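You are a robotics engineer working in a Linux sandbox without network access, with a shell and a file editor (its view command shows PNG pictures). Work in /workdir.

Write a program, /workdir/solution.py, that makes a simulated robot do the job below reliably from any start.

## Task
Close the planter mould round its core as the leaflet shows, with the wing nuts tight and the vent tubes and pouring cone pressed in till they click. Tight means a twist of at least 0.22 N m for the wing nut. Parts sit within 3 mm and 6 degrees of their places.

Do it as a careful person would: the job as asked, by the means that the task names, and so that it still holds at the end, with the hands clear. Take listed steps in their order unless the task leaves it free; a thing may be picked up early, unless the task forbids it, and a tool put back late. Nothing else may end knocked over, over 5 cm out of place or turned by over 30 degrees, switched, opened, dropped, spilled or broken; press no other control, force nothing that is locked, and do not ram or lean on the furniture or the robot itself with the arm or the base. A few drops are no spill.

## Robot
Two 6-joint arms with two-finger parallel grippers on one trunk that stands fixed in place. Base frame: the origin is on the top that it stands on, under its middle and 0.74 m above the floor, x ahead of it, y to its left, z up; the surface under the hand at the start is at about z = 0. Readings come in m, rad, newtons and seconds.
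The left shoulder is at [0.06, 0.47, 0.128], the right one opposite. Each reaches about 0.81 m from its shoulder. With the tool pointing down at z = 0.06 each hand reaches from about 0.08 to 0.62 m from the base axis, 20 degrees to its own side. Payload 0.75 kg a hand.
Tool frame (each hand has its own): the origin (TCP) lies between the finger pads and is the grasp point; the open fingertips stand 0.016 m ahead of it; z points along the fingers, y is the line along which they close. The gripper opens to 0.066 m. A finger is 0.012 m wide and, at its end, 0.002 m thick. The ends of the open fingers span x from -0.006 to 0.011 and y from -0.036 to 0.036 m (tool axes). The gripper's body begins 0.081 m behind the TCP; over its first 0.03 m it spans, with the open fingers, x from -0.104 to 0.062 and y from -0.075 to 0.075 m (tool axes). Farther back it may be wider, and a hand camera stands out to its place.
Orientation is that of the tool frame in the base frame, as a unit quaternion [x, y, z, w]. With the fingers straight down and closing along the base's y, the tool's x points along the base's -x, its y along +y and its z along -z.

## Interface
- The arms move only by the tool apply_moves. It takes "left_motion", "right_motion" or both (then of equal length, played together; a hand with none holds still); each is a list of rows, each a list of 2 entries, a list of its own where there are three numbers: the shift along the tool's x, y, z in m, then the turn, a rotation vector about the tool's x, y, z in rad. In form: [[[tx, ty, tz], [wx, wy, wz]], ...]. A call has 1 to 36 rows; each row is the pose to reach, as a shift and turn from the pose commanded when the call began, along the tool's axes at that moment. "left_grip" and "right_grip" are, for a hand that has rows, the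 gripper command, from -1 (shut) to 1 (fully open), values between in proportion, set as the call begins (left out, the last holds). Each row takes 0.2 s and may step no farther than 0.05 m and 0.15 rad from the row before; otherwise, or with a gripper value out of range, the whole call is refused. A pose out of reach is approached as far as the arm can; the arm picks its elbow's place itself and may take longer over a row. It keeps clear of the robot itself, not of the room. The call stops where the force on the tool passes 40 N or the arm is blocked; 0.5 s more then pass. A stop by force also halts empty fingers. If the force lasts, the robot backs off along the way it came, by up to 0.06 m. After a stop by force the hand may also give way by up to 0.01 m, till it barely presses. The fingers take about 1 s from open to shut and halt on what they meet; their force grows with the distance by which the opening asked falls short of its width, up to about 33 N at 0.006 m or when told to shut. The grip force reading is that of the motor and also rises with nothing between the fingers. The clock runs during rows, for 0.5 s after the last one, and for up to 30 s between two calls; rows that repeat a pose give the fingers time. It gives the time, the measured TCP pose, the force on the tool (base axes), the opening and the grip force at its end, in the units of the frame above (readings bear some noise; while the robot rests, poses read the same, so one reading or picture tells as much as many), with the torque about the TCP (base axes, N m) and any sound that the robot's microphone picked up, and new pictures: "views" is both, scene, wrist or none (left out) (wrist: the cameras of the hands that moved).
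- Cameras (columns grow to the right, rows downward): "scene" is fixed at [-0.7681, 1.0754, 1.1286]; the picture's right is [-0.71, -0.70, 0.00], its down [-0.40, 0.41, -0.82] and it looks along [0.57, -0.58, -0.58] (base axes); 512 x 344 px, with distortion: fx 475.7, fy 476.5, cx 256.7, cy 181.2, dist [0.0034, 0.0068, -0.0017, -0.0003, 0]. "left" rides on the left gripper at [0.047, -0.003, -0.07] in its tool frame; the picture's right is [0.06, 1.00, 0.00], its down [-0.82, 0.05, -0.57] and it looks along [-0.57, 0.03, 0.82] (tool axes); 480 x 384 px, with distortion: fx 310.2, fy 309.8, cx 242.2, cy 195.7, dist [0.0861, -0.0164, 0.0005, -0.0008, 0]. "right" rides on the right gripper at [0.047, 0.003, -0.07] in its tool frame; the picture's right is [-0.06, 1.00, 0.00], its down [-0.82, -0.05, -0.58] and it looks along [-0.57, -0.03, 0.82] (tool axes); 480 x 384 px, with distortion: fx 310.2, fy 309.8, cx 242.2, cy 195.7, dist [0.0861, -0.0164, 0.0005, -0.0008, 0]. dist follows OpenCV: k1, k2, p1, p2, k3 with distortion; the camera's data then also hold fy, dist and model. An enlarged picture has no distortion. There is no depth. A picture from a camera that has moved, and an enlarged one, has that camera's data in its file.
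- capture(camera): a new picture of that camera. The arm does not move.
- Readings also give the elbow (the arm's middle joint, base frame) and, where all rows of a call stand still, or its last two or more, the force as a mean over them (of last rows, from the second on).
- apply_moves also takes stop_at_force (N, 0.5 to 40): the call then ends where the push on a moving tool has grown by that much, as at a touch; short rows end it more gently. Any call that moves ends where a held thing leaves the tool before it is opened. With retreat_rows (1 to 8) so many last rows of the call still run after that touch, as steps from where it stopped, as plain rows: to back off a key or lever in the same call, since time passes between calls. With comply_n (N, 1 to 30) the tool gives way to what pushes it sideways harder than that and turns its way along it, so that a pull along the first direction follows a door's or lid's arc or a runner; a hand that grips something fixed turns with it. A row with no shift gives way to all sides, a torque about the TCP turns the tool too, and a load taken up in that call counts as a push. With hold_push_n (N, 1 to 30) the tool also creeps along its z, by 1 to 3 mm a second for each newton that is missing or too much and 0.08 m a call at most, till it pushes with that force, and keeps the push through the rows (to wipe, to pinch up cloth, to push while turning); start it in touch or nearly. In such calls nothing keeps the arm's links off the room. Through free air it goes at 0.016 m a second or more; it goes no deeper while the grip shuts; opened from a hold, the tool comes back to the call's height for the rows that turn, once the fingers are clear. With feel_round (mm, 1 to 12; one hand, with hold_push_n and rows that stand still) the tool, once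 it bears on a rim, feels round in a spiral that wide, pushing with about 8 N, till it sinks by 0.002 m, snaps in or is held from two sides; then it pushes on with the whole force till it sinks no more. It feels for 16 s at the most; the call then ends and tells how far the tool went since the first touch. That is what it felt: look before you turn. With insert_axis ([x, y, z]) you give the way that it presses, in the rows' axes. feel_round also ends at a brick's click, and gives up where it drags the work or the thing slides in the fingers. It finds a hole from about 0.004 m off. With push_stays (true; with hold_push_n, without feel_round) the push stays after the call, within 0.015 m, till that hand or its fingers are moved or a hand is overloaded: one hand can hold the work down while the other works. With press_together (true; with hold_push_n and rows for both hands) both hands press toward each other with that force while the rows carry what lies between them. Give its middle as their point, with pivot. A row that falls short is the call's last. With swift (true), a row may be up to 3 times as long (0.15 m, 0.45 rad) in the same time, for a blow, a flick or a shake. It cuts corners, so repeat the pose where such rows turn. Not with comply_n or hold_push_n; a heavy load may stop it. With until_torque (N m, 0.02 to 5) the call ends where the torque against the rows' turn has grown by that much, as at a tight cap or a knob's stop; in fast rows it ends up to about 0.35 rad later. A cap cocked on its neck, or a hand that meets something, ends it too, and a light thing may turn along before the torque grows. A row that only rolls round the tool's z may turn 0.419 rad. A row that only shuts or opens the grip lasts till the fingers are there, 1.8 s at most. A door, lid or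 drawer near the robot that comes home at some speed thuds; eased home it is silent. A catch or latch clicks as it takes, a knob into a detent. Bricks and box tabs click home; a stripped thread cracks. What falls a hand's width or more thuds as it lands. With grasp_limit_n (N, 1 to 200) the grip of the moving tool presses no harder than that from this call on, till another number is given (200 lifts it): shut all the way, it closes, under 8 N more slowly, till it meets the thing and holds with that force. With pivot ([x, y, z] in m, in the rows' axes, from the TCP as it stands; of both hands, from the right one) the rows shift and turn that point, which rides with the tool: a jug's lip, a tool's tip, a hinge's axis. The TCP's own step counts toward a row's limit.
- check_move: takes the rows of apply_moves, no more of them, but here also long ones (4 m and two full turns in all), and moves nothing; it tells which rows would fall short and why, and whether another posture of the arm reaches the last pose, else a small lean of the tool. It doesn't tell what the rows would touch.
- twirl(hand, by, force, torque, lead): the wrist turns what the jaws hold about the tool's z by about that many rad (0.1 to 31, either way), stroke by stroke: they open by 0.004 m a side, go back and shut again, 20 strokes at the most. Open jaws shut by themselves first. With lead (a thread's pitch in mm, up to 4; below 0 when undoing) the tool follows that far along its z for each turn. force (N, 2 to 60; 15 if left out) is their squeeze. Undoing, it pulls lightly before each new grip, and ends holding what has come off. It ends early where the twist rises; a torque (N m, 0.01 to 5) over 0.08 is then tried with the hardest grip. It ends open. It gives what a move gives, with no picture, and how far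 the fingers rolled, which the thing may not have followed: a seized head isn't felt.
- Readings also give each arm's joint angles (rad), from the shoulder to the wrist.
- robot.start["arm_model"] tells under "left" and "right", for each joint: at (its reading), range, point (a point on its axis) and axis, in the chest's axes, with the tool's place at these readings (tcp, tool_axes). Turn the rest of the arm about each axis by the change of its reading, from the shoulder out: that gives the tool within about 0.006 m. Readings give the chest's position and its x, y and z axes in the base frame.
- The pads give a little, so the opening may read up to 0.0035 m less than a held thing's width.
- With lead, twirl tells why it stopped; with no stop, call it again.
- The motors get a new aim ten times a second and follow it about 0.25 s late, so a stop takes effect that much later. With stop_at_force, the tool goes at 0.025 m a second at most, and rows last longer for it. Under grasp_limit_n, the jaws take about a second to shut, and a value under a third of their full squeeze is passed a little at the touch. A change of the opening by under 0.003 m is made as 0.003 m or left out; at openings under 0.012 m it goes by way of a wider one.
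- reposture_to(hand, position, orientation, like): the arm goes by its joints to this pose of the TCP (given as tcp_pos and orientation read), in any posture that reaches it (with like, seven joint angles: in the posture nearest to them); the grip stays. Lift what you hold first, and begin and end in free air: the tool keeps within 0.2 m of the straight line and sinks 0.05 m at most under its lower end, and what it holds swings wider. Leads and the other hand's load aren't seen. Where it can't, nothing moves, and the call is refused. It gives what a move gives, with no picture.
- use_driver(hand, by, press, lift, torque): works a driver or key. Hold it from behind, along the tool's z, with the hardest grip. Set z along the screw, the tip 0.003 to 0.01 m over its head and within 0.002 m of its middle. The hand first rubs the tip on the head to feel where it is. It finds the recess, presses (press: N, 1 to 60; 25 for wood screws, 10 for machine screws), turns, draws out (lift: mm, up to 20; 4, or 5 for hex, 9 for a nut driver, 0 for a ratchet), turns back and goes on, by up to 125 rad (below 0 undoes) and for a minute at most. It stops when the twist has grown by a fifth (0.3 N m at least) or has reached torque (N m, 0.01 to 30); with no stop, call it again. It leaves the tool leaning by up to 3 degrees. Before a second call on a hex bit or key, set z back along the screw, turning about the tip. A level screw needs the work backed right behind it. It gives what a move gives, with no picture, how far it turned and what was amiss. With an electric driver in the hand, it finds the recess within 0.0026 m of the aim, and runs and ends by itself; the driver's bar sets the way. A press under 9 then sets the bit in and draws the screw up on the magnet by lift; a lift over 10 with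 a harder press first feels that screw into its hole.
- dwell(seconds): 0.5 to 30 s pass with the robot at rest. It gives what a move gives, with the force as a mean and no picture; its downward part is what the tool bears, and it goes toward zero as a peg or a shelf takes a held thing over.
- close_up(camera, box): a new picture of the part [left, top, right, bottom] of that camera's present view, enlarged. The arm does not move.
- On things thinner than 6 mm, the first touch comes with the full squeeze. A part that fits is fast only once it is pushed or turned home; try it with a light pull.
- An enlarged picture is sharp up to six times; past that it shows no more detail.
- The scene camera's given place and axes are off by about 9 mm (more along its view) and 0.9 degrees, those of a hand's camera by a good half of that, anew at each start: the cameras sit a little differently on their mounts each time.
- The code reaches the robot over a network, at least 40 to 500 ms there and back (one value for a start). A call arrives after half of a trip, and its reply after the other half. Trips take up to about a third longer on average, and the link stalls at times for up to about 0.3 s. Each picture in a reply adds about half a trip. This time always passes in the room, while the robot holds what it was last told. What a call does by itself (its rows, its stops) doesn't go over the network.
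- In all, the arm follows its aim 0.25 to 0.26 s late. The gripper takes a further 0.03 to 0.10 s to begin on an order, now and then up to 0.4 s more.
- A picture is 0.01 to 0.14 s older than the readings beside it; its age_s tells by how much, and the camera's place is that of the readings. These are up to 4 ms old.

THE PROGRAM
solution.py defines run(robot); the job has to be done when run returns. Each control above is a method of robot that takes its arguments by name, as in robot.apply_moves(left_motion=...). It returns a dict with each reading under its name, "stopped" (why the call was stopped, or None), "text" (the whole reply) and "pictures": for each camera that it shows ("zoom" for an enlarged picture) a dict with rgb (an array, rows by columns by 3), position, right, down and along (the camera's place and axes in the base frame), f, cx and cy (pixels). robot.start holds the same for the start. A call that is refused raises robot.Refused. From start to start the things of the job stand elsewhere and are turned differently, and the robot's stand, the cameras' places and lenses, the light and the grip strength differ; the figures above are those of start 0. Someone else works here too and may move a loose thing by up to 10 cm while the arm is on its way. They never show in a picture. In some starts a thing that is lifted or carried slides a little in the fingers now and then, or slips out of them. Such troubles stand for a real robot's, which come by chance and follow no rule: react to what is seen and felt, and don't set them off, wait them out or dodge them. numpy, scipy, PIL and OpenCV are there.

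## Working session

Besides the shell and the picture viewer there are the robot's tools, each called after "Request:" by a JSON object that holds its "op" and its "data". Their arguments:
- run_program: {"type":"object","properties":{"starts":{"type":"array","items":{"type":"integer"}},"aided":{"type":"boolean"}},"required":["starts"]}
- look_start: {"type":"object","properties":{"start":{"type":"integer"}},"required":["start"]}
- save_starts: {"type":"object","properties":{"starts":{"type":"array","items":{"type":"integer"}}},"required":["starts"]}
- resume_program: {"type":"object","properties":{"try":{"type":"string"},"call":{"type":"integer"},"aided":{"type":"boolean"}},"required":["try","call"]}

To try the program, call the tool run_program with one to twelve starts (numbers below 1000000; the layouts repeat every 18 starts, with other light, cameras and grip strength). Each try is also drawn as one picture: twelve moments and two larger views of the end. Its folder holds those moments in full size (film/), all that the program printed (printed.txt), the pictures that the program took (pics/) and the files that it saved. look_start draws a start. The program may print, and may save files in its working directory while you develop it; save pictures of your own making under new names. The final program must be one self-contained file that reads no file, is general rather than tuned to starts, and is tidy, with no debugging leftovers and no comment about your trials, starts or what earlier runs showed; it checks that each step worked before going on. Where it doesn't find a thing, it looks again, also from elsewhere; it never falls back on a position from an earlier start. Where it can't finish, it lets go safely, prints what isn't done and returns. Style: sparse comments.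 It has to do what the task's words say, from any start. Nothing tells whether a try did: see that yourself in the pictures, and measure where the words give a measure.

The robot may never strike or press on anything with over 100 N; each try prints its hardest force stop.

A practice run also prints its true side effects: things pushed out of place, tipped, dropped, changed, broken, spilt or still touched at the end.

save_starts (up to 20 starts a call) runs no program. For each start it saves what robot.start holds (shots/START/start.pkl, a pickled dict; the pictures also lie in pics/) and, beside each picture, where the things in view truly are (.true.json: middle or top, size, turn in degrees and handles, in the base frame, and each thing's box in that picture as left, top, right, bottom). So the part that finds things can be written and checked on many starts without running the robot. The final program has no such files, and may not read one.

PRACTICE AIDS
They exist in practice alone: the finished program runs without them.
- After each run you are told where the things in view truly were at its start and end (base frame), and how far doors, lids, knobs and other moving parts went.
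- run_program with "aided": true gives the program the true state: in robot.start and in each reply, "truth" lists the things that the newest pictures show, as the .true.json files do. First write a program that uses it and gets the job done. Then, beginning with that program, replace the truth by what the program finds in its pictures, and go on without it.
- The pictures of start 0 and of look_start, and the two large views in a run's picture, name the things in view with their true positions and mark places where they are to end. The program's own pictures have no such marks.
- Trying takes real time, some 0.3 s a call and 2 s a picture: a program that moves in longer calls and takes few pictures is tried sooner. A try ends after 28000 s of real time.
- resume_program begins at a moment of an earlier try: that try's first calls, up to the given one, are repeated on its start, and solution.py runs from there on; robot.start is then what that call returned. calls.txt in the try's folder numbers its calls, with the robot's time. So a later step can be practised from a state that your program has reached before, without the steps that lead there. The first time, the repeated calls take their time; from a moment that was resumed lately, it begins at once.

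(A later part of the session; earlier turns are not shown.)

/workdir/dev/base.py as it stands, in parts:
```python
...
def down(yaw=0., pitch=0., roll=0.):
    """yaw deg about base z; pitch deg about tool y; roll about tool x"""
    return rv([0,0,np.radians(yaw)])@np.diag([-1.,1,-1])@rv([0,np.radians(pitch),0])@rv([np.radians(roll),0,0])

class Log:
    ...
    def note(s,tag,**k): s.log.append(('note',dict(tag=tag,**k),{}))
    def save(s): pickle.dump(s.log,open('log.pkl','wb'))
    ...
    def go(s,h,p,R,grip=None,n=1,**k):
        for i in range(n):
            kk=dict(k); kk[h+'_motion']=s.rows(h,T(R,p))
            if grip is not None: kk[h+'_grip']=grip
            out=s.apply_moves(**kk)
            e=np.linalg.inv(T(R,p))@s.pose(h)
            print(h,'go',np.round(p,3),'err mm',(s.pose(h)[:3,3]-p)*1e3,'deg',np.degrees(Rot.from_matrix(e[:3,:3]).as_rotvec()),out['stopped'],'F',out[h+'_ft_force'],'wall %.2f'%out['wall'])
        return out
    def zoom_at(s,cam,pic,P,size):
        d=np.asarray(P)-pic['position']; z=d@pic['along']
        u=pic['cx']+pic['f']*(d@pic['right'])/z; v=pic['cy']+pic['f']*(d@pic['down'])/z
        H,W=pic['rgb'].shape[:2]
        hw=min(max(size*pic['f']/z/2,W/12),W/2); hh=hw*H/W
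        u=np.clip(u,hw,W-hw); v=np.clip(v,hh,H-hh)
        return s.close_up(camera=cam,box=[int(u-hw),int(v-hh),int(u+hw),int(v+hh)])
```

Request:
{"op": "run_program", "data": {"starts": [14], "aided": true}}

```text
start 14: the program ran to its end; ended at 13 s after 18 calls; force stops 0; side effects: none; picture: runs/004_start14/film.png
truly, at the start (base frame, m): mould plate middle [0.31, 0.008, 0.063], turned -90.0 degrees; mould core middle [0.5, 0.069, 0.035], turned 166.0 degrees; mould quarter middle [0.344, 0.511, 0.045], turned 125.0 degrees; flange clip middle [0.247, 0.384, 0.047], turned 90.0 degrees; mould quarter middle [0.335, 0.284, 0.045], turned 125.0 degrees; flange clip middle [0.299, 0.384, 0.047], turned 90.0 degrees; mould quarter middle [0.445, 0.174, 0.045], turned -114.0 degrees; flange clip middle [0.351, 0.384, 0.047], turned 90.0 degrees; mould quarter middle [0.525, 0.322, 0.045], turned 26.0 degrees; flange clip middle [0.403, 0.384, 0.047], turned 90.0 degrees; mould lid middle [0.265, -0.198, 0.015], turned -94.0 degrees; wing nut middle [0.22, -0.31, 0.009], turned 176.0 degrees; vent tube middle [0.438, 0.05, 0.007], turned 73.0 degrees; wing nut middle [0.419, -0.5, 0.009], turned 51.0 degrees; vent tube middle [0.319, -0.477, 0.007], turned 73.0 degrees; wing nut middle [0.263, -0.47, 0.009], turned -113.0 degrees
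truly, at the end (base frame, m): mould plate middle [0.31, 0.008, 0.063], turned -90.0 degrees; mould core middle [0.5, 0.069, 0.035], turned 166.0 degrees; mould quarter middle [0.344, 0.511, 0.045], turned 125.0 degrees; flange clip middle [0.247, 0.384, 0.047], turned 90.0 degrees; mould quarter middle [0.335, 0.284, 0.045], turned 125.0 degrees; flange clip middle [0.299, 0.384, 0.047], turned 90.0 degrees; mould quarter middle [0.445, 0.174, 0.045], turned -114.0 degrees; flange clip middle [0.351, 0.384, 0.047], turned 90.0 degrees; mould quarter middle [0.525, 0.322, 0.045], turned 26.0 degrees; flange clip middle [0.403, 0.384, 0.047], turned 90.0 degrees; mould lid middle [0.265, -0.198, 0.015], turned -94.0 degrees; vent tube middle [0.438, 0.05, 0.007], turned 73.0 degrees; wing nut middle [0.419, -0.5, 0.009], turned 51.0 degrees; vent tube middle [0.319, -0.477, 0.007], turned 73.0 degrees; wing nut middle [0.263, -0.47, 0.009], turned -113.0 degrees; vent tube middle [0.49, -0.059, 0.007], turned 48.0 degrees
left go [0.35 0.3  0.25] err mm [ 2.6 -1.4 -1.4] deg [-0.2292 -0.2292  0.1146] None F [8.5, -4.4, 3.3] wall 0.70
left go [0.35 0.3  0.25] err mm [-0.2 -0.1  0. ] deg [-0.3438  0.1146  0.1146] None F [7.5, -4.1, 4.1] wall 0.50
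left go [0.35 0.3  0.25] err mm [-1.4 -0.8 -0.4] deg [0.     0.1146 0.1146] None F [5.9, -4.7, 2.9] wall 0.47
time_s: 3.3
left_tcp_pos: [0.3486, 0.2992, 0.2496]
left_orientation: [0.001, 1.0, 0.0, -0.001]
left_ft_force: [5.9, -4.7, 2.9]
left_torque: [0.14, 0.06, -0.11]
left_finger_gap: 0.0659
left_gripper_force: 0.0
left_joint angles: [0.534, -0.077, 0.0, 1.59, 0.002, 1.632, 0.531]
left_elbow: [0.0911, 0.4519, 0.4319]
right_tcp_pos: [0.3776, -0.6453, 0.2057]
right_orientation: [0.003, 1.0, 0.006, -0.012]
right_ft_force: [-0.3, 1.1, -0.3]
right_torque: [-0.11, -0.07, -0.03]
right_finger_gap: 0.0659
right_gripper_force: 0.1
right_joint angles: [-0.504, 0.031, 0.0, 1.607, 0.0, 1.531, -0.499]
right_elbow: [0.1208, -0.5029, 0.4259]
left joints allow a turn about the tool's z of: [3.491, -2.443]
chest position: [-0.0001, 0.0, 0.1279]
chest axes: [[1.0, 0.0, 0.0], [0.0, 1.0, 0.0], [0.0, 0.0, 1.0]]
right go [ 0.3  -0.35  0.25] err mm [-0.4 -1.1 -4.3] deg [0.8021 0.1146 0.1146] None F [-4.3, -4.4, -5.7] wall 1.42
right go [ 0.3  -0.35  0.25] err mm [-0.7  0.8 -0.4] deg [0.3438 0.1146 0.    ] None F [-5.1, -2.0, -5.3] wall 0.68
right go [ 0.3  -0.35  0.25] err mm [-0.4  1.  -0.2] deg [ 0.3438  0.     -0.1146] None F [-1.0, 1.0, -1.9] wall 0.52
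every row is in reach
taken dict_keys(['stopped', 'text', 'taken', 'truth', 'pictures', 'wall']) 0.7191357612609863
right go [ 0.3  -0.55  0.25] err mm [-0.6  1.6 -1.5] deg [-1.1459  0.1146 -0.1146] None F [-5.8, 3.3, -3.7] wall 1.35
left go [0.25 0.55 0.25] err mm [-1.8 -0.1 -1. ] deg [ 0.9167 -0.4584 -0.2292] None F [5.2, 1.4, 3.6] wall 1.11
0.4761068820953369
0.46498918533325195
0.4288794994354248
0.3715343475341797
0.4297049045562744
0.4054718017578125
```

```bash
cd /workdir; cat > dev/mont.py <<'EOF'
import sys,cv2,glob,numpy as np
# mont.py out cols width gain files...
out,cols,w,gain=sys.argv[1],int(sys.argv[2]),int(sys.argv[3]),float(sys.argv[4])
fs=sys.argv[5:]
ims=[]
for f in fs:
    im=cv2.imread(f); h=int(im.shape[0]*w/im.shape[1])
    im=cv2.resize(im,(w,h),interpolation=cv2.INTER_CUBIC if w>im.shape[1] else cv2.INTER_AREA)
    im=(255*(im/255.)**(1/gain)).astype(np.uint8)
    cv2.putText(im,f.split('/')[-1][:-4],(3,14),0,.5,(0,255,255),1)
    ims.append(im)
H=max(i.shape[0] for i in ims)
ims=[np.pad(i,((0,H-i.shape[0]),(0,0),(0,0))) for i in ims]
while len(ims)%cols: ims.append(np.zeros_like(ims[0]))
cv2.imwrite(out,np.vstack([np.hstack(ims[i:i+cols]) for i in range(0,len(ims),cols)]))
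EOF
python3 dev/mont.py tmp/a.png 3 600 1.3 $(ls runs/004*/pics/*.png | tail -9)
```

```text
(no output)
```

View /workdir/tmp/a.png

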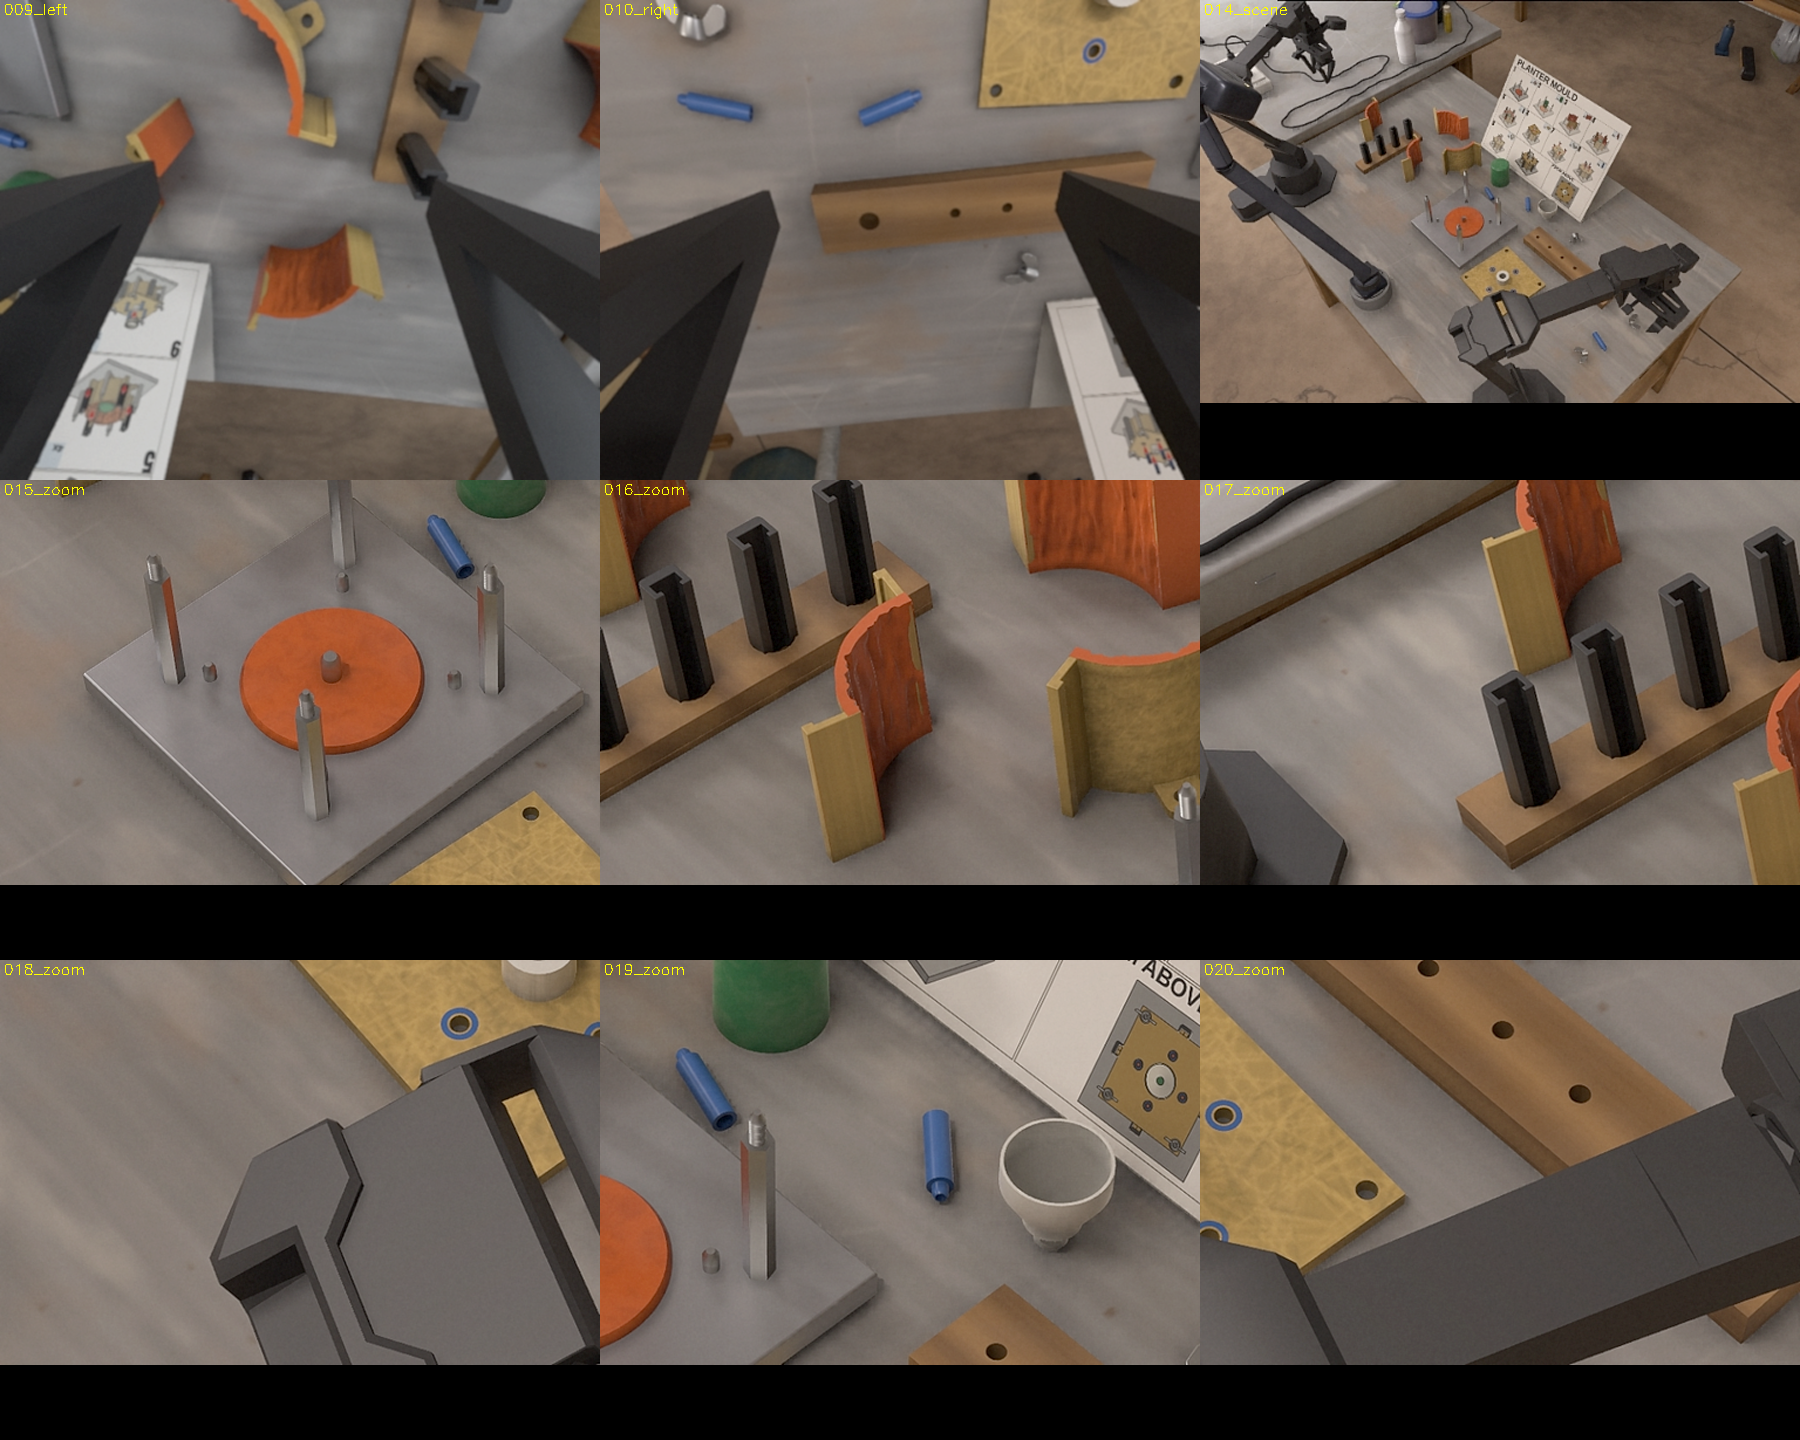

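```bash
cd /workdir; cat >> dev/base.py <<'EOF'

def look(P,dist,yaw,pitch=0.,roll=0.,up=12.):
    """TCP pose so that P is seen `up` degrees above the picture centre"""
    R=down(yaw,pitch,roll)
    a=np.radians(34.8-up)
    ray=np.array([-np.sin(a),0,np.cos(a)])
    return np.asarray(P)-R@(np.array([0.047,0,-0.07])+dist*ray), R
EOF
cat > solution.py <<'EOF'
import sys; sys.path.insert(0,'/workdir/dev')
from base import *
def run(robot):
    r=Log(robot)
    def view(h,P,dist,yaw,pitch=0,roll=0,size=None):
        p,R=look(P,dist,yaw,pitch,roll)
        r.go(h,p,R)
        pic=r.capture(camera=h)['pictures'][h]
        if size: r.zoom_at(h,pic,P,size)
    try:
        r.go('left',[0.25,0.50,0.25],down(0))
        r.go('right',[0.30,-0.35,0.28],down(0))
        plate=[0.31,0.008,0.04]
        for yaw,pitch,roll,d in [(0,0,0,.33),(30,0,0,.3),(60,0,0,.3),(90,0,0,.3),(120,0,0,.3),(150,0,0,.3),(90,0,0,.3),(60,-25,0,.3),(60,-45,0,.36),(60,20,0,.3),(60,0,25,.3),(60,0,-25,.3),(60,0,0,.3),(60,0,0,.4),(0,0,0,.3),(-40,0,0,.3)]:
            view('right',plate,d,yaw,pitch,roll,0.28)
        lid=[0.265,-0.198,0.01]
        for yaw,pitch,roll,d in [(0,0,0,.25),(45,0,0,.22),(90,0,0,.22),(135,0,0,.22),(60,-30,0,.25),(60,20,0,.22),(60,0,25,.22),(60,0,-25,.22),(0,0,0,.22),(-45,0,0,.22),(-90,0,0,.22)]:
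            view('right',lid,d,yaw,pitch,roll,0.22)
        r.go('right',[0.30,-0.45,0.25],down(0))
        for yaw,pitch,roll,d in [(0,0,0,.33),(-30,0,0,.3),(-60,0,0,.3),(-90,0,0,.3),(-120,0,0,.3),(-150,0,0,.3),(-90,0,0,.3),(-60,-25,0,.3),(-60,-45,0,.36),(-60,20,0,.3),(-60,0,25,.3),(-60,0,-25,.3),(-60,0,0,.3),(-60,0,0,.4),(0,0,0,.3),(40,0,0,.3)]:
            view('left',plate,d,yaw,pitch,roll,0.28)
    finally: r.save()
EOF
```

```text
(no output)
```

Request:
{"op": "run_program", "data": {"starts": [14]}}

```text
start 14: the program ran to its end; ended at 100 s after 132 calls; force stops 0; side effects: none; picture: runs/005_start14/film.png
truly, at the start (base frame, m): mould plate middle [0.31, 0.008, 0.063], turned -90.0 degrees; mould core middle [0.5, 0.069, 0.035], turned 166.0 degrees; mould quarter middle [0.344, 0.511, 0.045], turned 125.0 degrees; flange clip middle [0.247, 0.384, 0.047], turned 90.0 degrees; mould quarter middle [0.335, 0.284, 0.045], turned 125.0 degrees; flange clip middle [0.299, 0.384, 0.047], turned 90.0 degrees; mould quarter middle [0.445, 0.174, 0.045], turned -114.0 degrees; flange clip middle [0.351, 0.384, 0.047], turned 90.0 degrees; mould quarter middle [0.525, 0.322, 0.045], turned 26.0 degrees; flange clip middle [0.403, 0.384, 0.047], turned 90.0 degrees; mould lid middle [0.265, -0.198, 0.015], turned -94.0 degrees; wing nut middle [0.22, -0.31, 0.009], turned 176.0 degrees; vent tube middle [0.438, 0.05, 0.007], turned 73.0 degrees; wing nut middle [0.419, -0.5, 0.009], turned 51.0 degrees; vent tube middle [0.319, -0.477, 0.007], turned 73.0 degrees; wing nut middle [0.263, -0.47, 0.009], turned -113.0 degrees
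truly, at the end (base frame, m): mould plate middle [0.31, 0.008, 0.063], turned -90.0 degrees; mould core middle [0.5, 0.069, 0.035], turned 166.0 degrees; mould quarter middle [0.344, 0.511, 0.045], turned 125.0 degrees; flange clip middle [0.247, 0.384, 0.047], turned 90.0 degrees; mould quarter middle [0.335, 0.284, 0.045], turned 125.0 degrees; flange clip middle [0.299, 0.384, 0.047], turned 90.0 degrees; mould quarter middle [0.445, 0.174, 0.045], turned -114.0 degrees; flange clip middle [0.351, 0.384, 0.047], turned 90.0 degrees; mould quarter middle [0.525, 0.322, 0.045], turned 26.0 degrees; flange clip middle [0.403, 0.384, 0.047], turned 90.0 degrees; mould lid middle [0.265, -0.198, 0.015], turned -94.0 degrees; vent tube middle [0.438, 0.05, 0.007], turned 73.0 degrees; wing nut middle [0.419, -0.5, 0.009], turned 51.0 degrees; vent tube middle [0.319, -0.477, 0.007], turned 73.0 degrees; wing nut middle [0.263, -0.47, 0.009], turned -113.0 degrees; vent tube middle [0.49, -0.059, 0.007], turned 48.0 degrees
  0.143] err mm [ 1.8534 -2.5    -1.3099] deg [-0.3438 -0.1146  0.    ] None F [-3.2, -7.3, -2.4] wall 1.11
right go [ 0.238 -0.171  0.143] err mm [ 0.0493 -0.4493  0.2901] deg [ 0.3357 -0.3871  0.0282] None F [-3.4, -7.8, -2.1] wall 1.39
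right go [ 0.265 -0.16   0.143] err mm [-2.9     2.4466  0.2901] deg [ 0.2431  0.081  -0.6483] None F [-5.1, -6.7, -2.9] wall 1.10
right go [ 0.3  -0.45  0.25] err mm [-4.6  1.3 -4.5] deg [-0.8021  0.8021  0.6875] None F [0.1, 2.0, -4.8] wall 1.32
left go [0.229 0.008 0.274] err mm [ 0.8801 -0.9    -4.4148] deg [-1.2604 -0.3438  0.3438] None F [-4.7, 14.9, -7.8] wall 1.86
left go [0.25  0.043 0.247] err mm [-0.0237 -4.7273 -6.5589] deg [-0.3538  0.4507 -0.4545] None F [5.5, -16.6, 6.0] wall 0.74
left go [0.275 0.068 0.247] err mm [1.6273 2.1237 0.0411] deg [0.3131 0.0839 0.0015] None F [6.4, -14.0, 7.3] wall 0.88
left go [0.31  0.077 0.247] err mm [-3.1     3.2453  5.7411] deg [-0.2431 -0.4052  0.1621] None F [-8.6, 12.0, -7.6] wall 0.90
left go [0.345 0.068 0.247] err mm [ 0.3727 -2.3763  0.1411] deg [-0.0992 -0.0573  0.155 ] None F [-2.6, 2.5, -1.1] wall 1.26
left go [0.37  0.043 0.247] err mm [-7.6763  8.6727 -1.8589] deg [-0.192  -0.1702 -9.1534] None F [1.5, -3.5, 2.6] wall 0.87
left go [0.31  0.077 0.247] err mm [ 5.6     0.3453 -4.0589] deg [0.2431 0.7294 0.3242] None F [9.3, -13.1, 6.4] wall 1.11
left go [0.235 0.138 0.198] err mm [-1.7692 -0.1572  2.2623] deg [ 0.0538 -0.3473  0.1038] None F [5.4, -7.2, 2.6] wall 0.90
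left go [0.185 0.225 0.16 ] err mm [0.191  1.6897 1.8408] deg [-0.1852 -0.5071 -0.3402] None F [4.0, -4.1, 3.2] wall 1.23
left go [0.313 0.003 0.258] err mm [-25.8846  34.4231 -17.5884] deg [ -0.2721 -11.2517   0.1283] None F [-6.7, 10.9, -5.8] wall 1.41
left go [0.351 0.112 0.227] err mm [ 3.7271  0.0759 -8.006 ] deg [ 0.2529  0.5406 -1.052 ] None F [13.1, -11.4, 3.9] wall 0.97
left go [0.2   0.024 0.227] err mm [-6.1725  4.7715  5.194 ] deg [-0.3196 -1.0163  0.6338] None F [-2.0, 14.9, -5.9] wall 1.19
left go [0.275 0.068 0.247] err mm [ 1.0273 -0.3763 -7.0589] deg [-0.2098  0.783  -0.7662] None F [-1.8, 2.0, -5.8] wall 0.82
left go [0.256 0.102 0.339] err mm [-0.7969  1.9639  0.7547] deg [ 0.1411 -0.2138 -0.155 ] None F [-3.5, 3.5, -7.8] wall 0.92
left go [0.241 0.008 0.247] err mm [0.6547 3.4    8.5411] deg [ 0.5729 -0.3438  0.4584] None F [-6.0, 16.2, -7.9] wall 1.44
left go [ 0.257 -0.037  0.247] err mm [-7.8478 27.716   3.9411] deg [ 0.513  -0.059  24.0152] None F [-0.8, 5.9, -0.6] wall 0.63
```

```bash
cd /workdir; python3 dev/mont.py tmp/a.png 4 480 1.2 $(ls runs/005*/pics/*zoom.png | head -16);  python3 dev/mont.py tmp/b.png 4 480 1.2 $(ls runs/005*/pics/*zoom.png | sed -n 17,28p); cat runs/005*/pics/004_zoom.json;  ls runs/005*/pics | head -20; head -30 runs/005*/printed.txt
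```

```text
000_left.json
000_left.png
000_right.json
000_right.png
000_scene.json
000_scene.png
005_right.json
005_right.png
006_zoom.json
006_zoom.png
008_right.json
008_right.png
009_zoom.json
009_zoom.png
011_right.json
011_right.png
012_zoom.json
012_zoom.png
015_right.json
015_right.png
left go [0.25 0.5  0.25] err mm [-0.6 -0.3 -0.7] deg [ 0.2292 -0.6875 -0.2292] None F [5.7, -1.1, 3.8] wall 1.07
right go [ 0.3  -0.35  0.28] err mm [-4.  -4.3 -6.3] deg [ 1.1459  0.1146 -0.1146] None F [-3.3, -1.9, -5.7] wall 1.44
right go [0.229 0.008 0.274] err mm [  8.6801 -17.2      2.0852] deg [ 0.8021 -0.5729  0.    ] None F [-1.6, -4.3, -0.2] wall 1.22
right go [ 0.25  -0.027  0.247] err mm [  0.0763   2.6273 -10.1589] deg [0.4644 0.4803 0.4545] None F [6.8, 17.9, 6.5] wall 1.23
right go [ 0.275 -0.052  0.247] err mm [-0.0727  1.2763  0.8411] deg [-0.2138  0.1412 -0.2572] None F [7.2, 16.3, 7.3] wall 0.80
right go [ 0.31  -0.061  0.247] err mm [-2.9    -3.6453  5.9411] deg [ 0.1621 -0.4862 -0.    ] None F [-9.0, -13.1, -8.5] wall 0.73
right go [ 0.345 -0.052  0.247] err mm [1.3727 0.5763 1.5411] deg [ 0.0839 -0.313  -0.155 ] None F [-5.7, -7.1, -3.1] wall 1.26
right go [ 0.37  -0.027  0.247] err mm [-18.3763 -18.0727  -0.1589] deg [ 0.1928 -0.171  21.1828] None F [-5.8, -8.2, -2.1] wall 0.61
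right go [ 0.31  -0.061  0.247] err mm [ 6.     -1.9453 -8.4589] deg [-0.2431  0.5673 -0.1621] None F [10.1, 15.3, 7.5] wall 1.11
right go [ 0.235 -0.122  0.198] err mm [-1.2692  0.4572  3.3623] deg [-0.0682 -0.1913 -0.3624] None F [5.2, 6.9, 1.1] wall 0.95
right go [ 0.185 -0.209  0.16 ] err mm [1.191  0.4103 3.4408] deg [ 0.1783 -0.6149  0.1736] None F [4.2, 5.1, 2.8] wall 0.62
right go [0.313 0.013 0.258] err mm [-28.2846 -44.5231 -17.7884] deg [  0.0563 -12.8035   0.1521] None F [-7.4, -13.5, -6.6] wall 1.17
right go [ 0.2   -0.008  0.227] err mm [ -1.8725   1.1285 -10.306 ] deg [ 0.3733  0.4752 -0.8037] None F [3.4, 19.2, 5.7] wall 0.72
right go [ 0.351 -0.096  0.227] err mm [-1.2729 -3.4759  5.394 ] deg [-0.487  -0.8083  0.4325] None F [-10.2, -9.1, -5.4] wall 1.00
right go [ 0.275 -0.052  0.247] err mm [ 2.7273 -0.2237 -8.5589] deg [ 0.1678  0.6263 -0.4139] None F [-1.1, -0.6, -5.4] wall 0.95
right go [ 0.256 -0.086  0.339] err mm [-0.5969 -4.2639  9.8547] deg [ 0.1034 -0.8667  0.2544] None F [-5.7, -14.0, -11.4] wall 0.92
right go [0.241 0.008 0.247] err mm [-1.2453  2.9     0.1411] deg [ 0.     -0.1146 -0.4584] None F [-3.8, -14.3, -5.8] wall 1.18
right go [0.257 0.053 0.247] err mm [-16.0478 -39.516   -0.4589] deg [ -0.3387  -0.2489 -37.1356] None F [-2.7, -10.3, -3.6] wall 0.55
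right go [ 0.215 -0.198  0.17 ] err mm [-5.0211  2.     -1.8658] deg [-0.1146  0.3438  0.3438] None F [3.9, 8.2, 1.4] wall 1.00
right go [ 0.238 -0.225  0.143] err mm [0.3493 0.8493 0.9901] deg [-0.0439  0.1059  0.3332] None F [2.7, 6.4, 2.3] wall 1.08
right go [ 0.265 -0.236  0.143] err mm [-2.     -2.5466 -1.5099] deg [-0.2431 -0.081  -0.    ] None F [-6.1, -5.1, -2.6] wall 1.11
right go [ 0.292 -0.225  0.143] err mm [-0.2493 -0.5507 -0.1099] deg [ 0.062  -0.1497 -0.2273] None F [-5.8, -3.5, -1.8] wall 1.06
right go [ 0.203 -0.305  0.124] err mm [4.1146 1.8929 1.072 ] deg [ 0.2846 -0.4813 -0.17  ] None F [5.6, 1.2, 3.5] wall 2.00
right go [ 0.27  -0.19   0.148] err mm [-1.0386 -2.3075 -0.4839] deg [-0.2417  0.4802 -0.0524] None F [-5.3, -8.7, -1.7] wall 1.11
right go [ 0.197 -0.203  0.13 ] err mm [ 1.9349  1.1645 -2.7666] deg [ 0.3974  0.0651 -0.2904] None F [2.1, 8.0, 0.8] wall 0.83
right go [ 0.294 -0.259  0.13 ] err mm [-3.4815 -0.7076  1.1334] deg [-0.248  -0.1614 -0.0499] None F [-7.5, -2.8, -2.6] wall 1.10
right go [ 0.227 -0.198  0.143] err mm [ 1.8534 -2.5    -1.3099] deg [-0.3438 -0.1146  0.    ] None F [-3.2, -7.3, -2.4] wall 1.11
right go [ 0.238 -0.171  0.143] err mm [ 0.0493 -0.4493  0.2901] deg [ 0.3357 -0.3871  0.0282] None F [-3.4, -7.8, -2.1] wall 1.39
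right go [ 0.265 -0.16   0.143] err mm [-2.9     2.4466  0.2901] deg [ 0.2431  0.081  -0.6483] None F [-5.1, -6.7, -2.9] wall 1.10
right go [ 0.3  -0.45  0.25] err mm [-4.6  1.3 -4.5] deg [-0.8021  0.8021  0.6875] None F [0.1, 2.0, -4.8] wall 1.32cat: 'runs/005*/pics/004_zoom.json': No such file or directory
```

View /workdir/tmp/a.png

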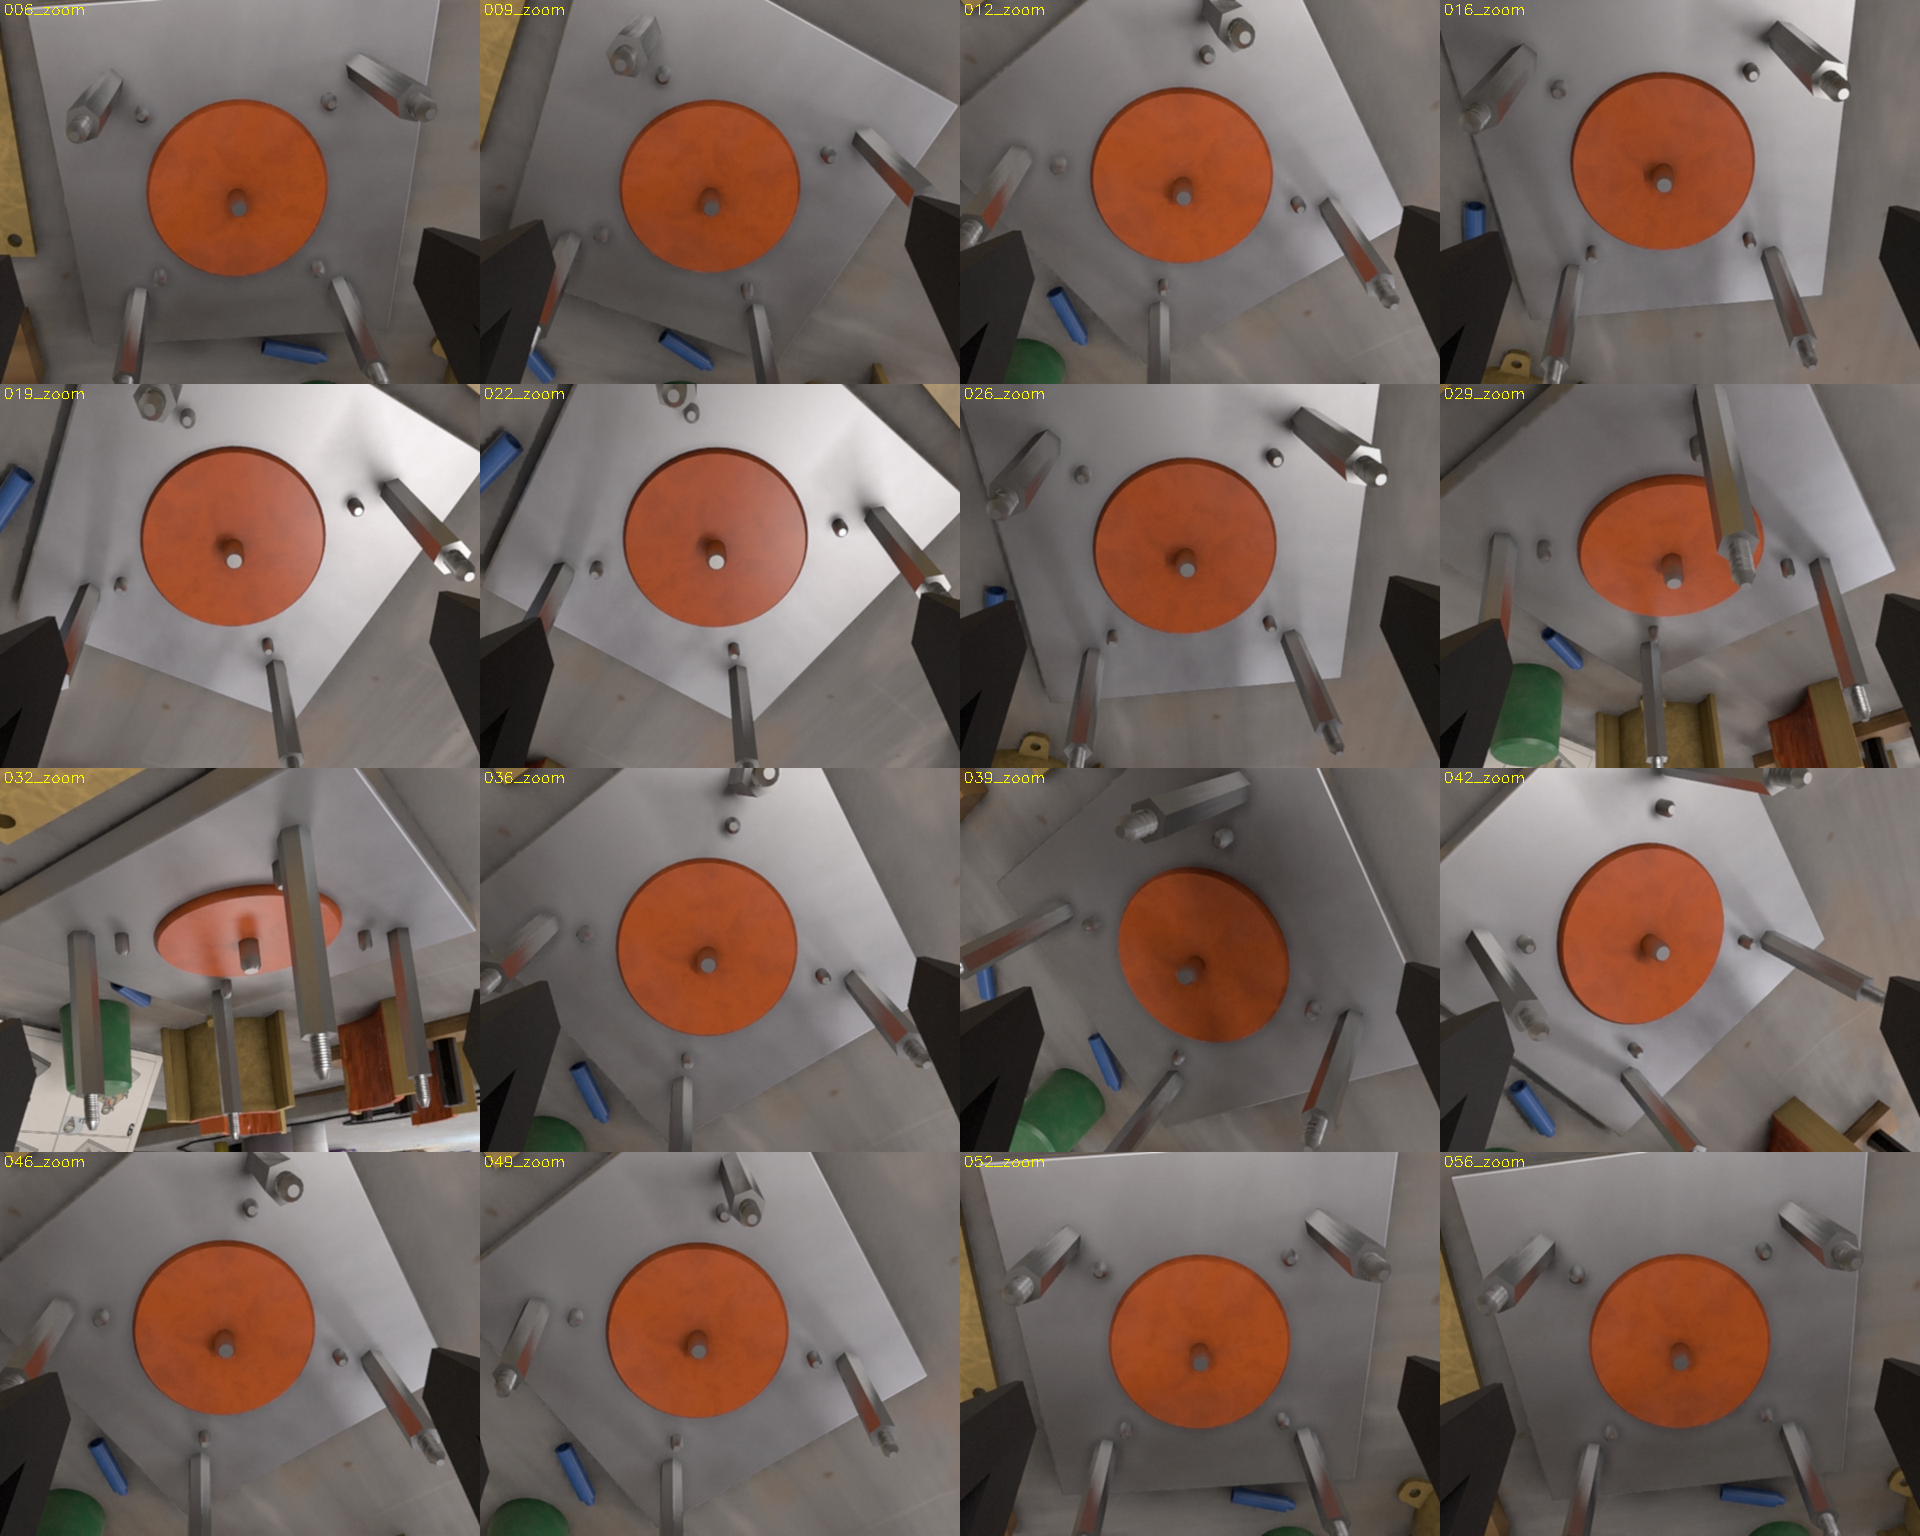

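```bash
cd /workdir; cat > solution.py <<'EOF'
import sys; sys.path.insert(0,'/workdir/dev')
from base import *
def run(robot):
    r=Log(robot)
    def view(tag,h,P,dist,yaw,pitch=0,roll=0,size=None,up=12):
        p,R=look(P,dist,yaw,pitch,roll,up)
        r.go(h,p,R,n=2)
        r.note(tag)
        pic=r.capture(camera=h)['pictures'][h]
        r.close_up(camera=h,box=[0,0,480,384])
        if size: r.zoom_at(h,pic,P,size)
    try:
        r.go('left',[0.25,0.40,0.25],down(0))
        r.go('right',[0.30,-0.45,0.25],down(0))
        for yaw,pitch,d in [(0,0,.2),(45,0,.2),(-45,0,.2),(-90,0,.2),(-135,0,.2),(-180,0,.2),(-90,15,.22),(-45,-20,.23),(0,-20,.23),(45,-20,.23)]:
            view('quarter','left',[0.335,0.284,0.06],d,yaw,pitch,0,0.18)
        for yaw,pitch,d in [(90,0,.15),(45,0,.15),(0,0,.15),(0,20,.15),(-45,0,.15),(-90,0,.15),(-90,20,.15)]:
            view('clip','left',[0.299,0.384,0.089],d,yaw,pitch,0,0.07)
        for yaw,pitch,d in [(0,0,.14),(0,20,.14),(0,-25,.16),(45,-25,.16),(90,0,.14),(90,-25,.16),(-45,-25,.16),(-90,0,.14)]:
            view('nut','right',[0.419,-0.5,0.009],d,yaw,pitch,0,0.07)
        for yaw,pitch,d in [(0,0,.14),(-17,20,.14),(73,0,.14)]:
            view('tube','right',[0.319,-0.477,0.007],d,yaw,pitch,0,0.08)
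        r.go('right',[0.33,-0.3,0.22],down(0))
        for yaw,pitch,d in [(0,0,.22),(30,-25,.24),(45,-45,.26),(60,0,.2)]:
            view('cone','right',[0.505,-0.125,0.03],d,yaw,pitch,0,0.12)
    finally: r.save()
EOF
```

```text
(no output)
```

Request:
{"op": "run_program", "data": {"starts": [14], "aided": true}}

```text
start 14: the program ran to its end; ended at 119 s after 163 calls; force stops 0; side effects: none; picture: runs/006_start14/film.png
truly, at the start (base frame, m): mould plate middle [0.31, 0.008, 0.063], turned -90.0 degrees; mould core middle [0.5, 0.069, 0.035], turned 166.0 degrees; mould quarter middle [0.344, 0.511, 0.045], turned 125.0 degrees; flange clip middle [0.247, 0.384, 0.047], turned 90.0 degrees; mould quarter middle [0.335, 0.284, 0.045], turned 125.0 degrees; flange clip middle [0.299, 0.384, 0.047], turned 90.0 degrees; mould quarter middle [0.445, 0.174, 0.045], turned -114.0 degrees; flange clip middle [0.351, 0.384, 0.047], turned 90.0 degrees; mould quarter middle [0.525, 0.322, 0.045], turned 26.0 degrees; flange clip middle [0.403, 0.384, 0.047], turned 90.0 degrees; mould lid middle [0.265, -0.198, 0.015], turned -94.0 degrees; wing nut middle [0.22, -0.31, 0.009], turned 176.0 degrees; vent tube middle [0.438, 0.05, 0.007], turned 73.0 degrees; wing nut middle [0.419, -0.5, 0.009], turned 51.0 degrees; vent tube middle [0.319, -0.477, 0.007], turned 73.0 degrees; wing nut middle [0.263, -0.47, 0.009], turned -113.0 degrees
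truly, at the end (base frame, m): mould plate middle [0.31, 0.008, 0.063], turned -90.0 degrees; mould core middle [0.5, 0.069, 0.035], turned 166.0 degrees; mould quarter middle [0.344, 0.511, 0.045], turned 125.0 degrees; flange clip middle [0.247, 0.384, 0.047], turned 90.0 degrees; mould quarter middle [0.335, 0.284, 0.045], turned 125.0 degrees; flange clip middle [0.299, 0.384, 0.047], turned 90.0 degrees; mould quarter middle [0.445, 0.174, 0.045], turned -114.0 degrees; flange clip middle [0.351, 0.384, 0.047], turned 90.0 degrees; mould quarter middle [0.525, 0.322, 0.045], turned 26.0 degrees; flange clip middle [0.403, 0.384, 0.047], turned 90.0 degrees; mould lid middle [0.265, -0.198, 0.015], turned -94.0 degrees; wing nut middle [0.22, -0.31, 0.009], turned 176.0 degrees; vent tube middle [0.438, 0.05, 0.007], turned 73.0 degrees; wing nut middle [0.419, -0.5, 0.009], turned 51.0 degrees; vent tube middle [0.319, -0.477, 0.007], turned 73.0 degrees; wing nut middle [0.263, -0.47, 0.009], turned -113.0 degrees
[-0.0702 -0.1631 -0.3165] None F [-7.9, 4.2, 0.0] wall 0.60
right go [ 0.386 -0.467  0.073] err mm [ 1.2737 -6.0737 -0.5968] deg [ 0.6141 -0.6143  0.3652] None F [-7.6, -3.4, -0.8] wall 2.28
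right go [ 0.386 -0.467  0.073] err mm [-0.3263 -0.2737 -1.4968] deg [0.5314 0.0635 0.4471] None F [-5.9, -2.0, -1.9] wall 0.71
right go [ 0.419 -0.493  0.068] err mm [-0.2     4.3478  0.0392] deg [-0.081   0.4052 -1.6207] None F [-9.7, 1.7, -1.5] wall 1.02
right go [ 0.419 -0.493  0.068] err mm [0.6    0.9478 0.0392] deg [-0.      0.162   0.4049] None F [-8.9, 0.4, -0.1] wall 0.44
right go [ 0.312 -0.477  0.066] err mm [ 5.5522 -2.3     0.1392] deg [ 0.3438 -0.1146  1.0313] None F [8.7, -0.8, -0.7] wall 1.80
right go [ 0.312 -0.477  0.066] err mm [-0.2478 -0.6     0.5392] deg [-0.1146 -0.2292  0.1146] None F [7.7, 0.2, -1.1] wall 0.69
right go [ 0.332 -0.481  0.065] err mm [-5.3003  2.6134  0.7206] deg [ 0.2233 -0.0768 -1.5562] None F [-7.8, 1.1, -0.4] wall 0.95
right go [ 0.332 -0.481  0.065] err mm [-0.8003  0.3134 -0.3794] deg [0.2617 0.3257 0.5736] None F [-6.5, 0.5, -0.2] wall 0.62
right go [ 0.317 -0.484  0.066] err mm [ 4.5203  0.2353 -0.6608] deg [ 0.1602 -0.0239  0.5662] None F [7.5, 0.3, -1.7] wall 1.42
right go [ 0.317 -0.484  0.066] err mm [ 1.0203 -0.2647  0.2392] deg [ 0.      0.     -0.1668] None F [7.5, 0.7, -1.3] wall 0.65
right go [ 0.33 -0.3   0.22] err mm [-3.8 -3.6 -2.5] deg [0.6875 0.1146 0.    ] None F [-6.3, -5.3, -4.3] wall 1.60
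right go [ 0.467 -0.125  0.163] err mm [3.8534 0.3    3.1901] deg [0.3438 0.1146 0.    ] None F [-12.7, -11.8, -5.0] wall 1.35
right go [ 0.467 -0.125  0.163] err mm [  2.1534   0.3    -11.7099] deg [0.4584 0.4584 0.1146] None F [17.2, 13.0, 4.6] wall 0.69
right go [ 0.414 -0.178  0.148] err mm [-1.3361  0.3067  3.6655] deg [-0.0157 -0.2797  0.6774] None F [8.9, 7.1, 1.4] wall 0.89
right go [ 0.414 -0.178  0.148] err mm [-1.1361  0.6067  3.8655] deg [ 0.0177 -0.4829  0.0424] None F [4.3, 4.3, 2.2] wall 0.43
right go [ 0.393 -0.237  0.112] err mm [ 0.2192  3.8192 -0.0751] deg [-1.0652 -0.1326 -0.5807] None F [7.8, 5.4, -0.4] wall 0.81
right go [ 0.393 -0.237  0.112] err mm [ 0.2192 -0.9808  0.0249] deg [-0.0229 -0.0979  0.0467] None F [7.0, 6.3, -0.9] wall 0.82
right go [ 0.49  -0.151  0.144] err mm [ 0.2516 -5.6835 -0.0726] deg [0.2979 0.172  1.0222] None F [-15.0, -10.4, -4.7] wall 0.98
right go [ 0.49  -0.151  0.144] err mm [ 0.5516 -0.7835  1.0274] deg [ 0.1565 -0.0419  0.155 ] None F [-14.2, -11.9, -5.3] wall 0.43
```

```bash
cd /workdir; ls runs/006*/pics/*zoom.png | awk 'NR%2==0' > tmp/l.txt; python3 dev/mont.py tmp/a.png 4 480 1.3 $(sed -n 1,17p tmp/l.txt | sed 11d);  python3 dev/mont.py tmp/b.png 4 480 1.3 $(sed -n 18,33p tmp/l.txt); cat $(ls runs/006*/pics/*zoom.json | head -1); python3 -c "
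import cv2,glob
print(cv2.imread(sorted(glob.glob('runs/006*/pics/*zoom.png'))[0]).shape)"
```

```text
{"position": [0.2582, 0.2811, 0.2447], "right": [-0.0574, 0.9984, 0.0046], "down": [0.8177, 0.0444, 0.574], "along": [0.5728, 0.0366, -0.8188], "f": 318.8, "cx": 241.5, "cy": 195.6, "age_s": 0.034}(384, 480, 3)
```

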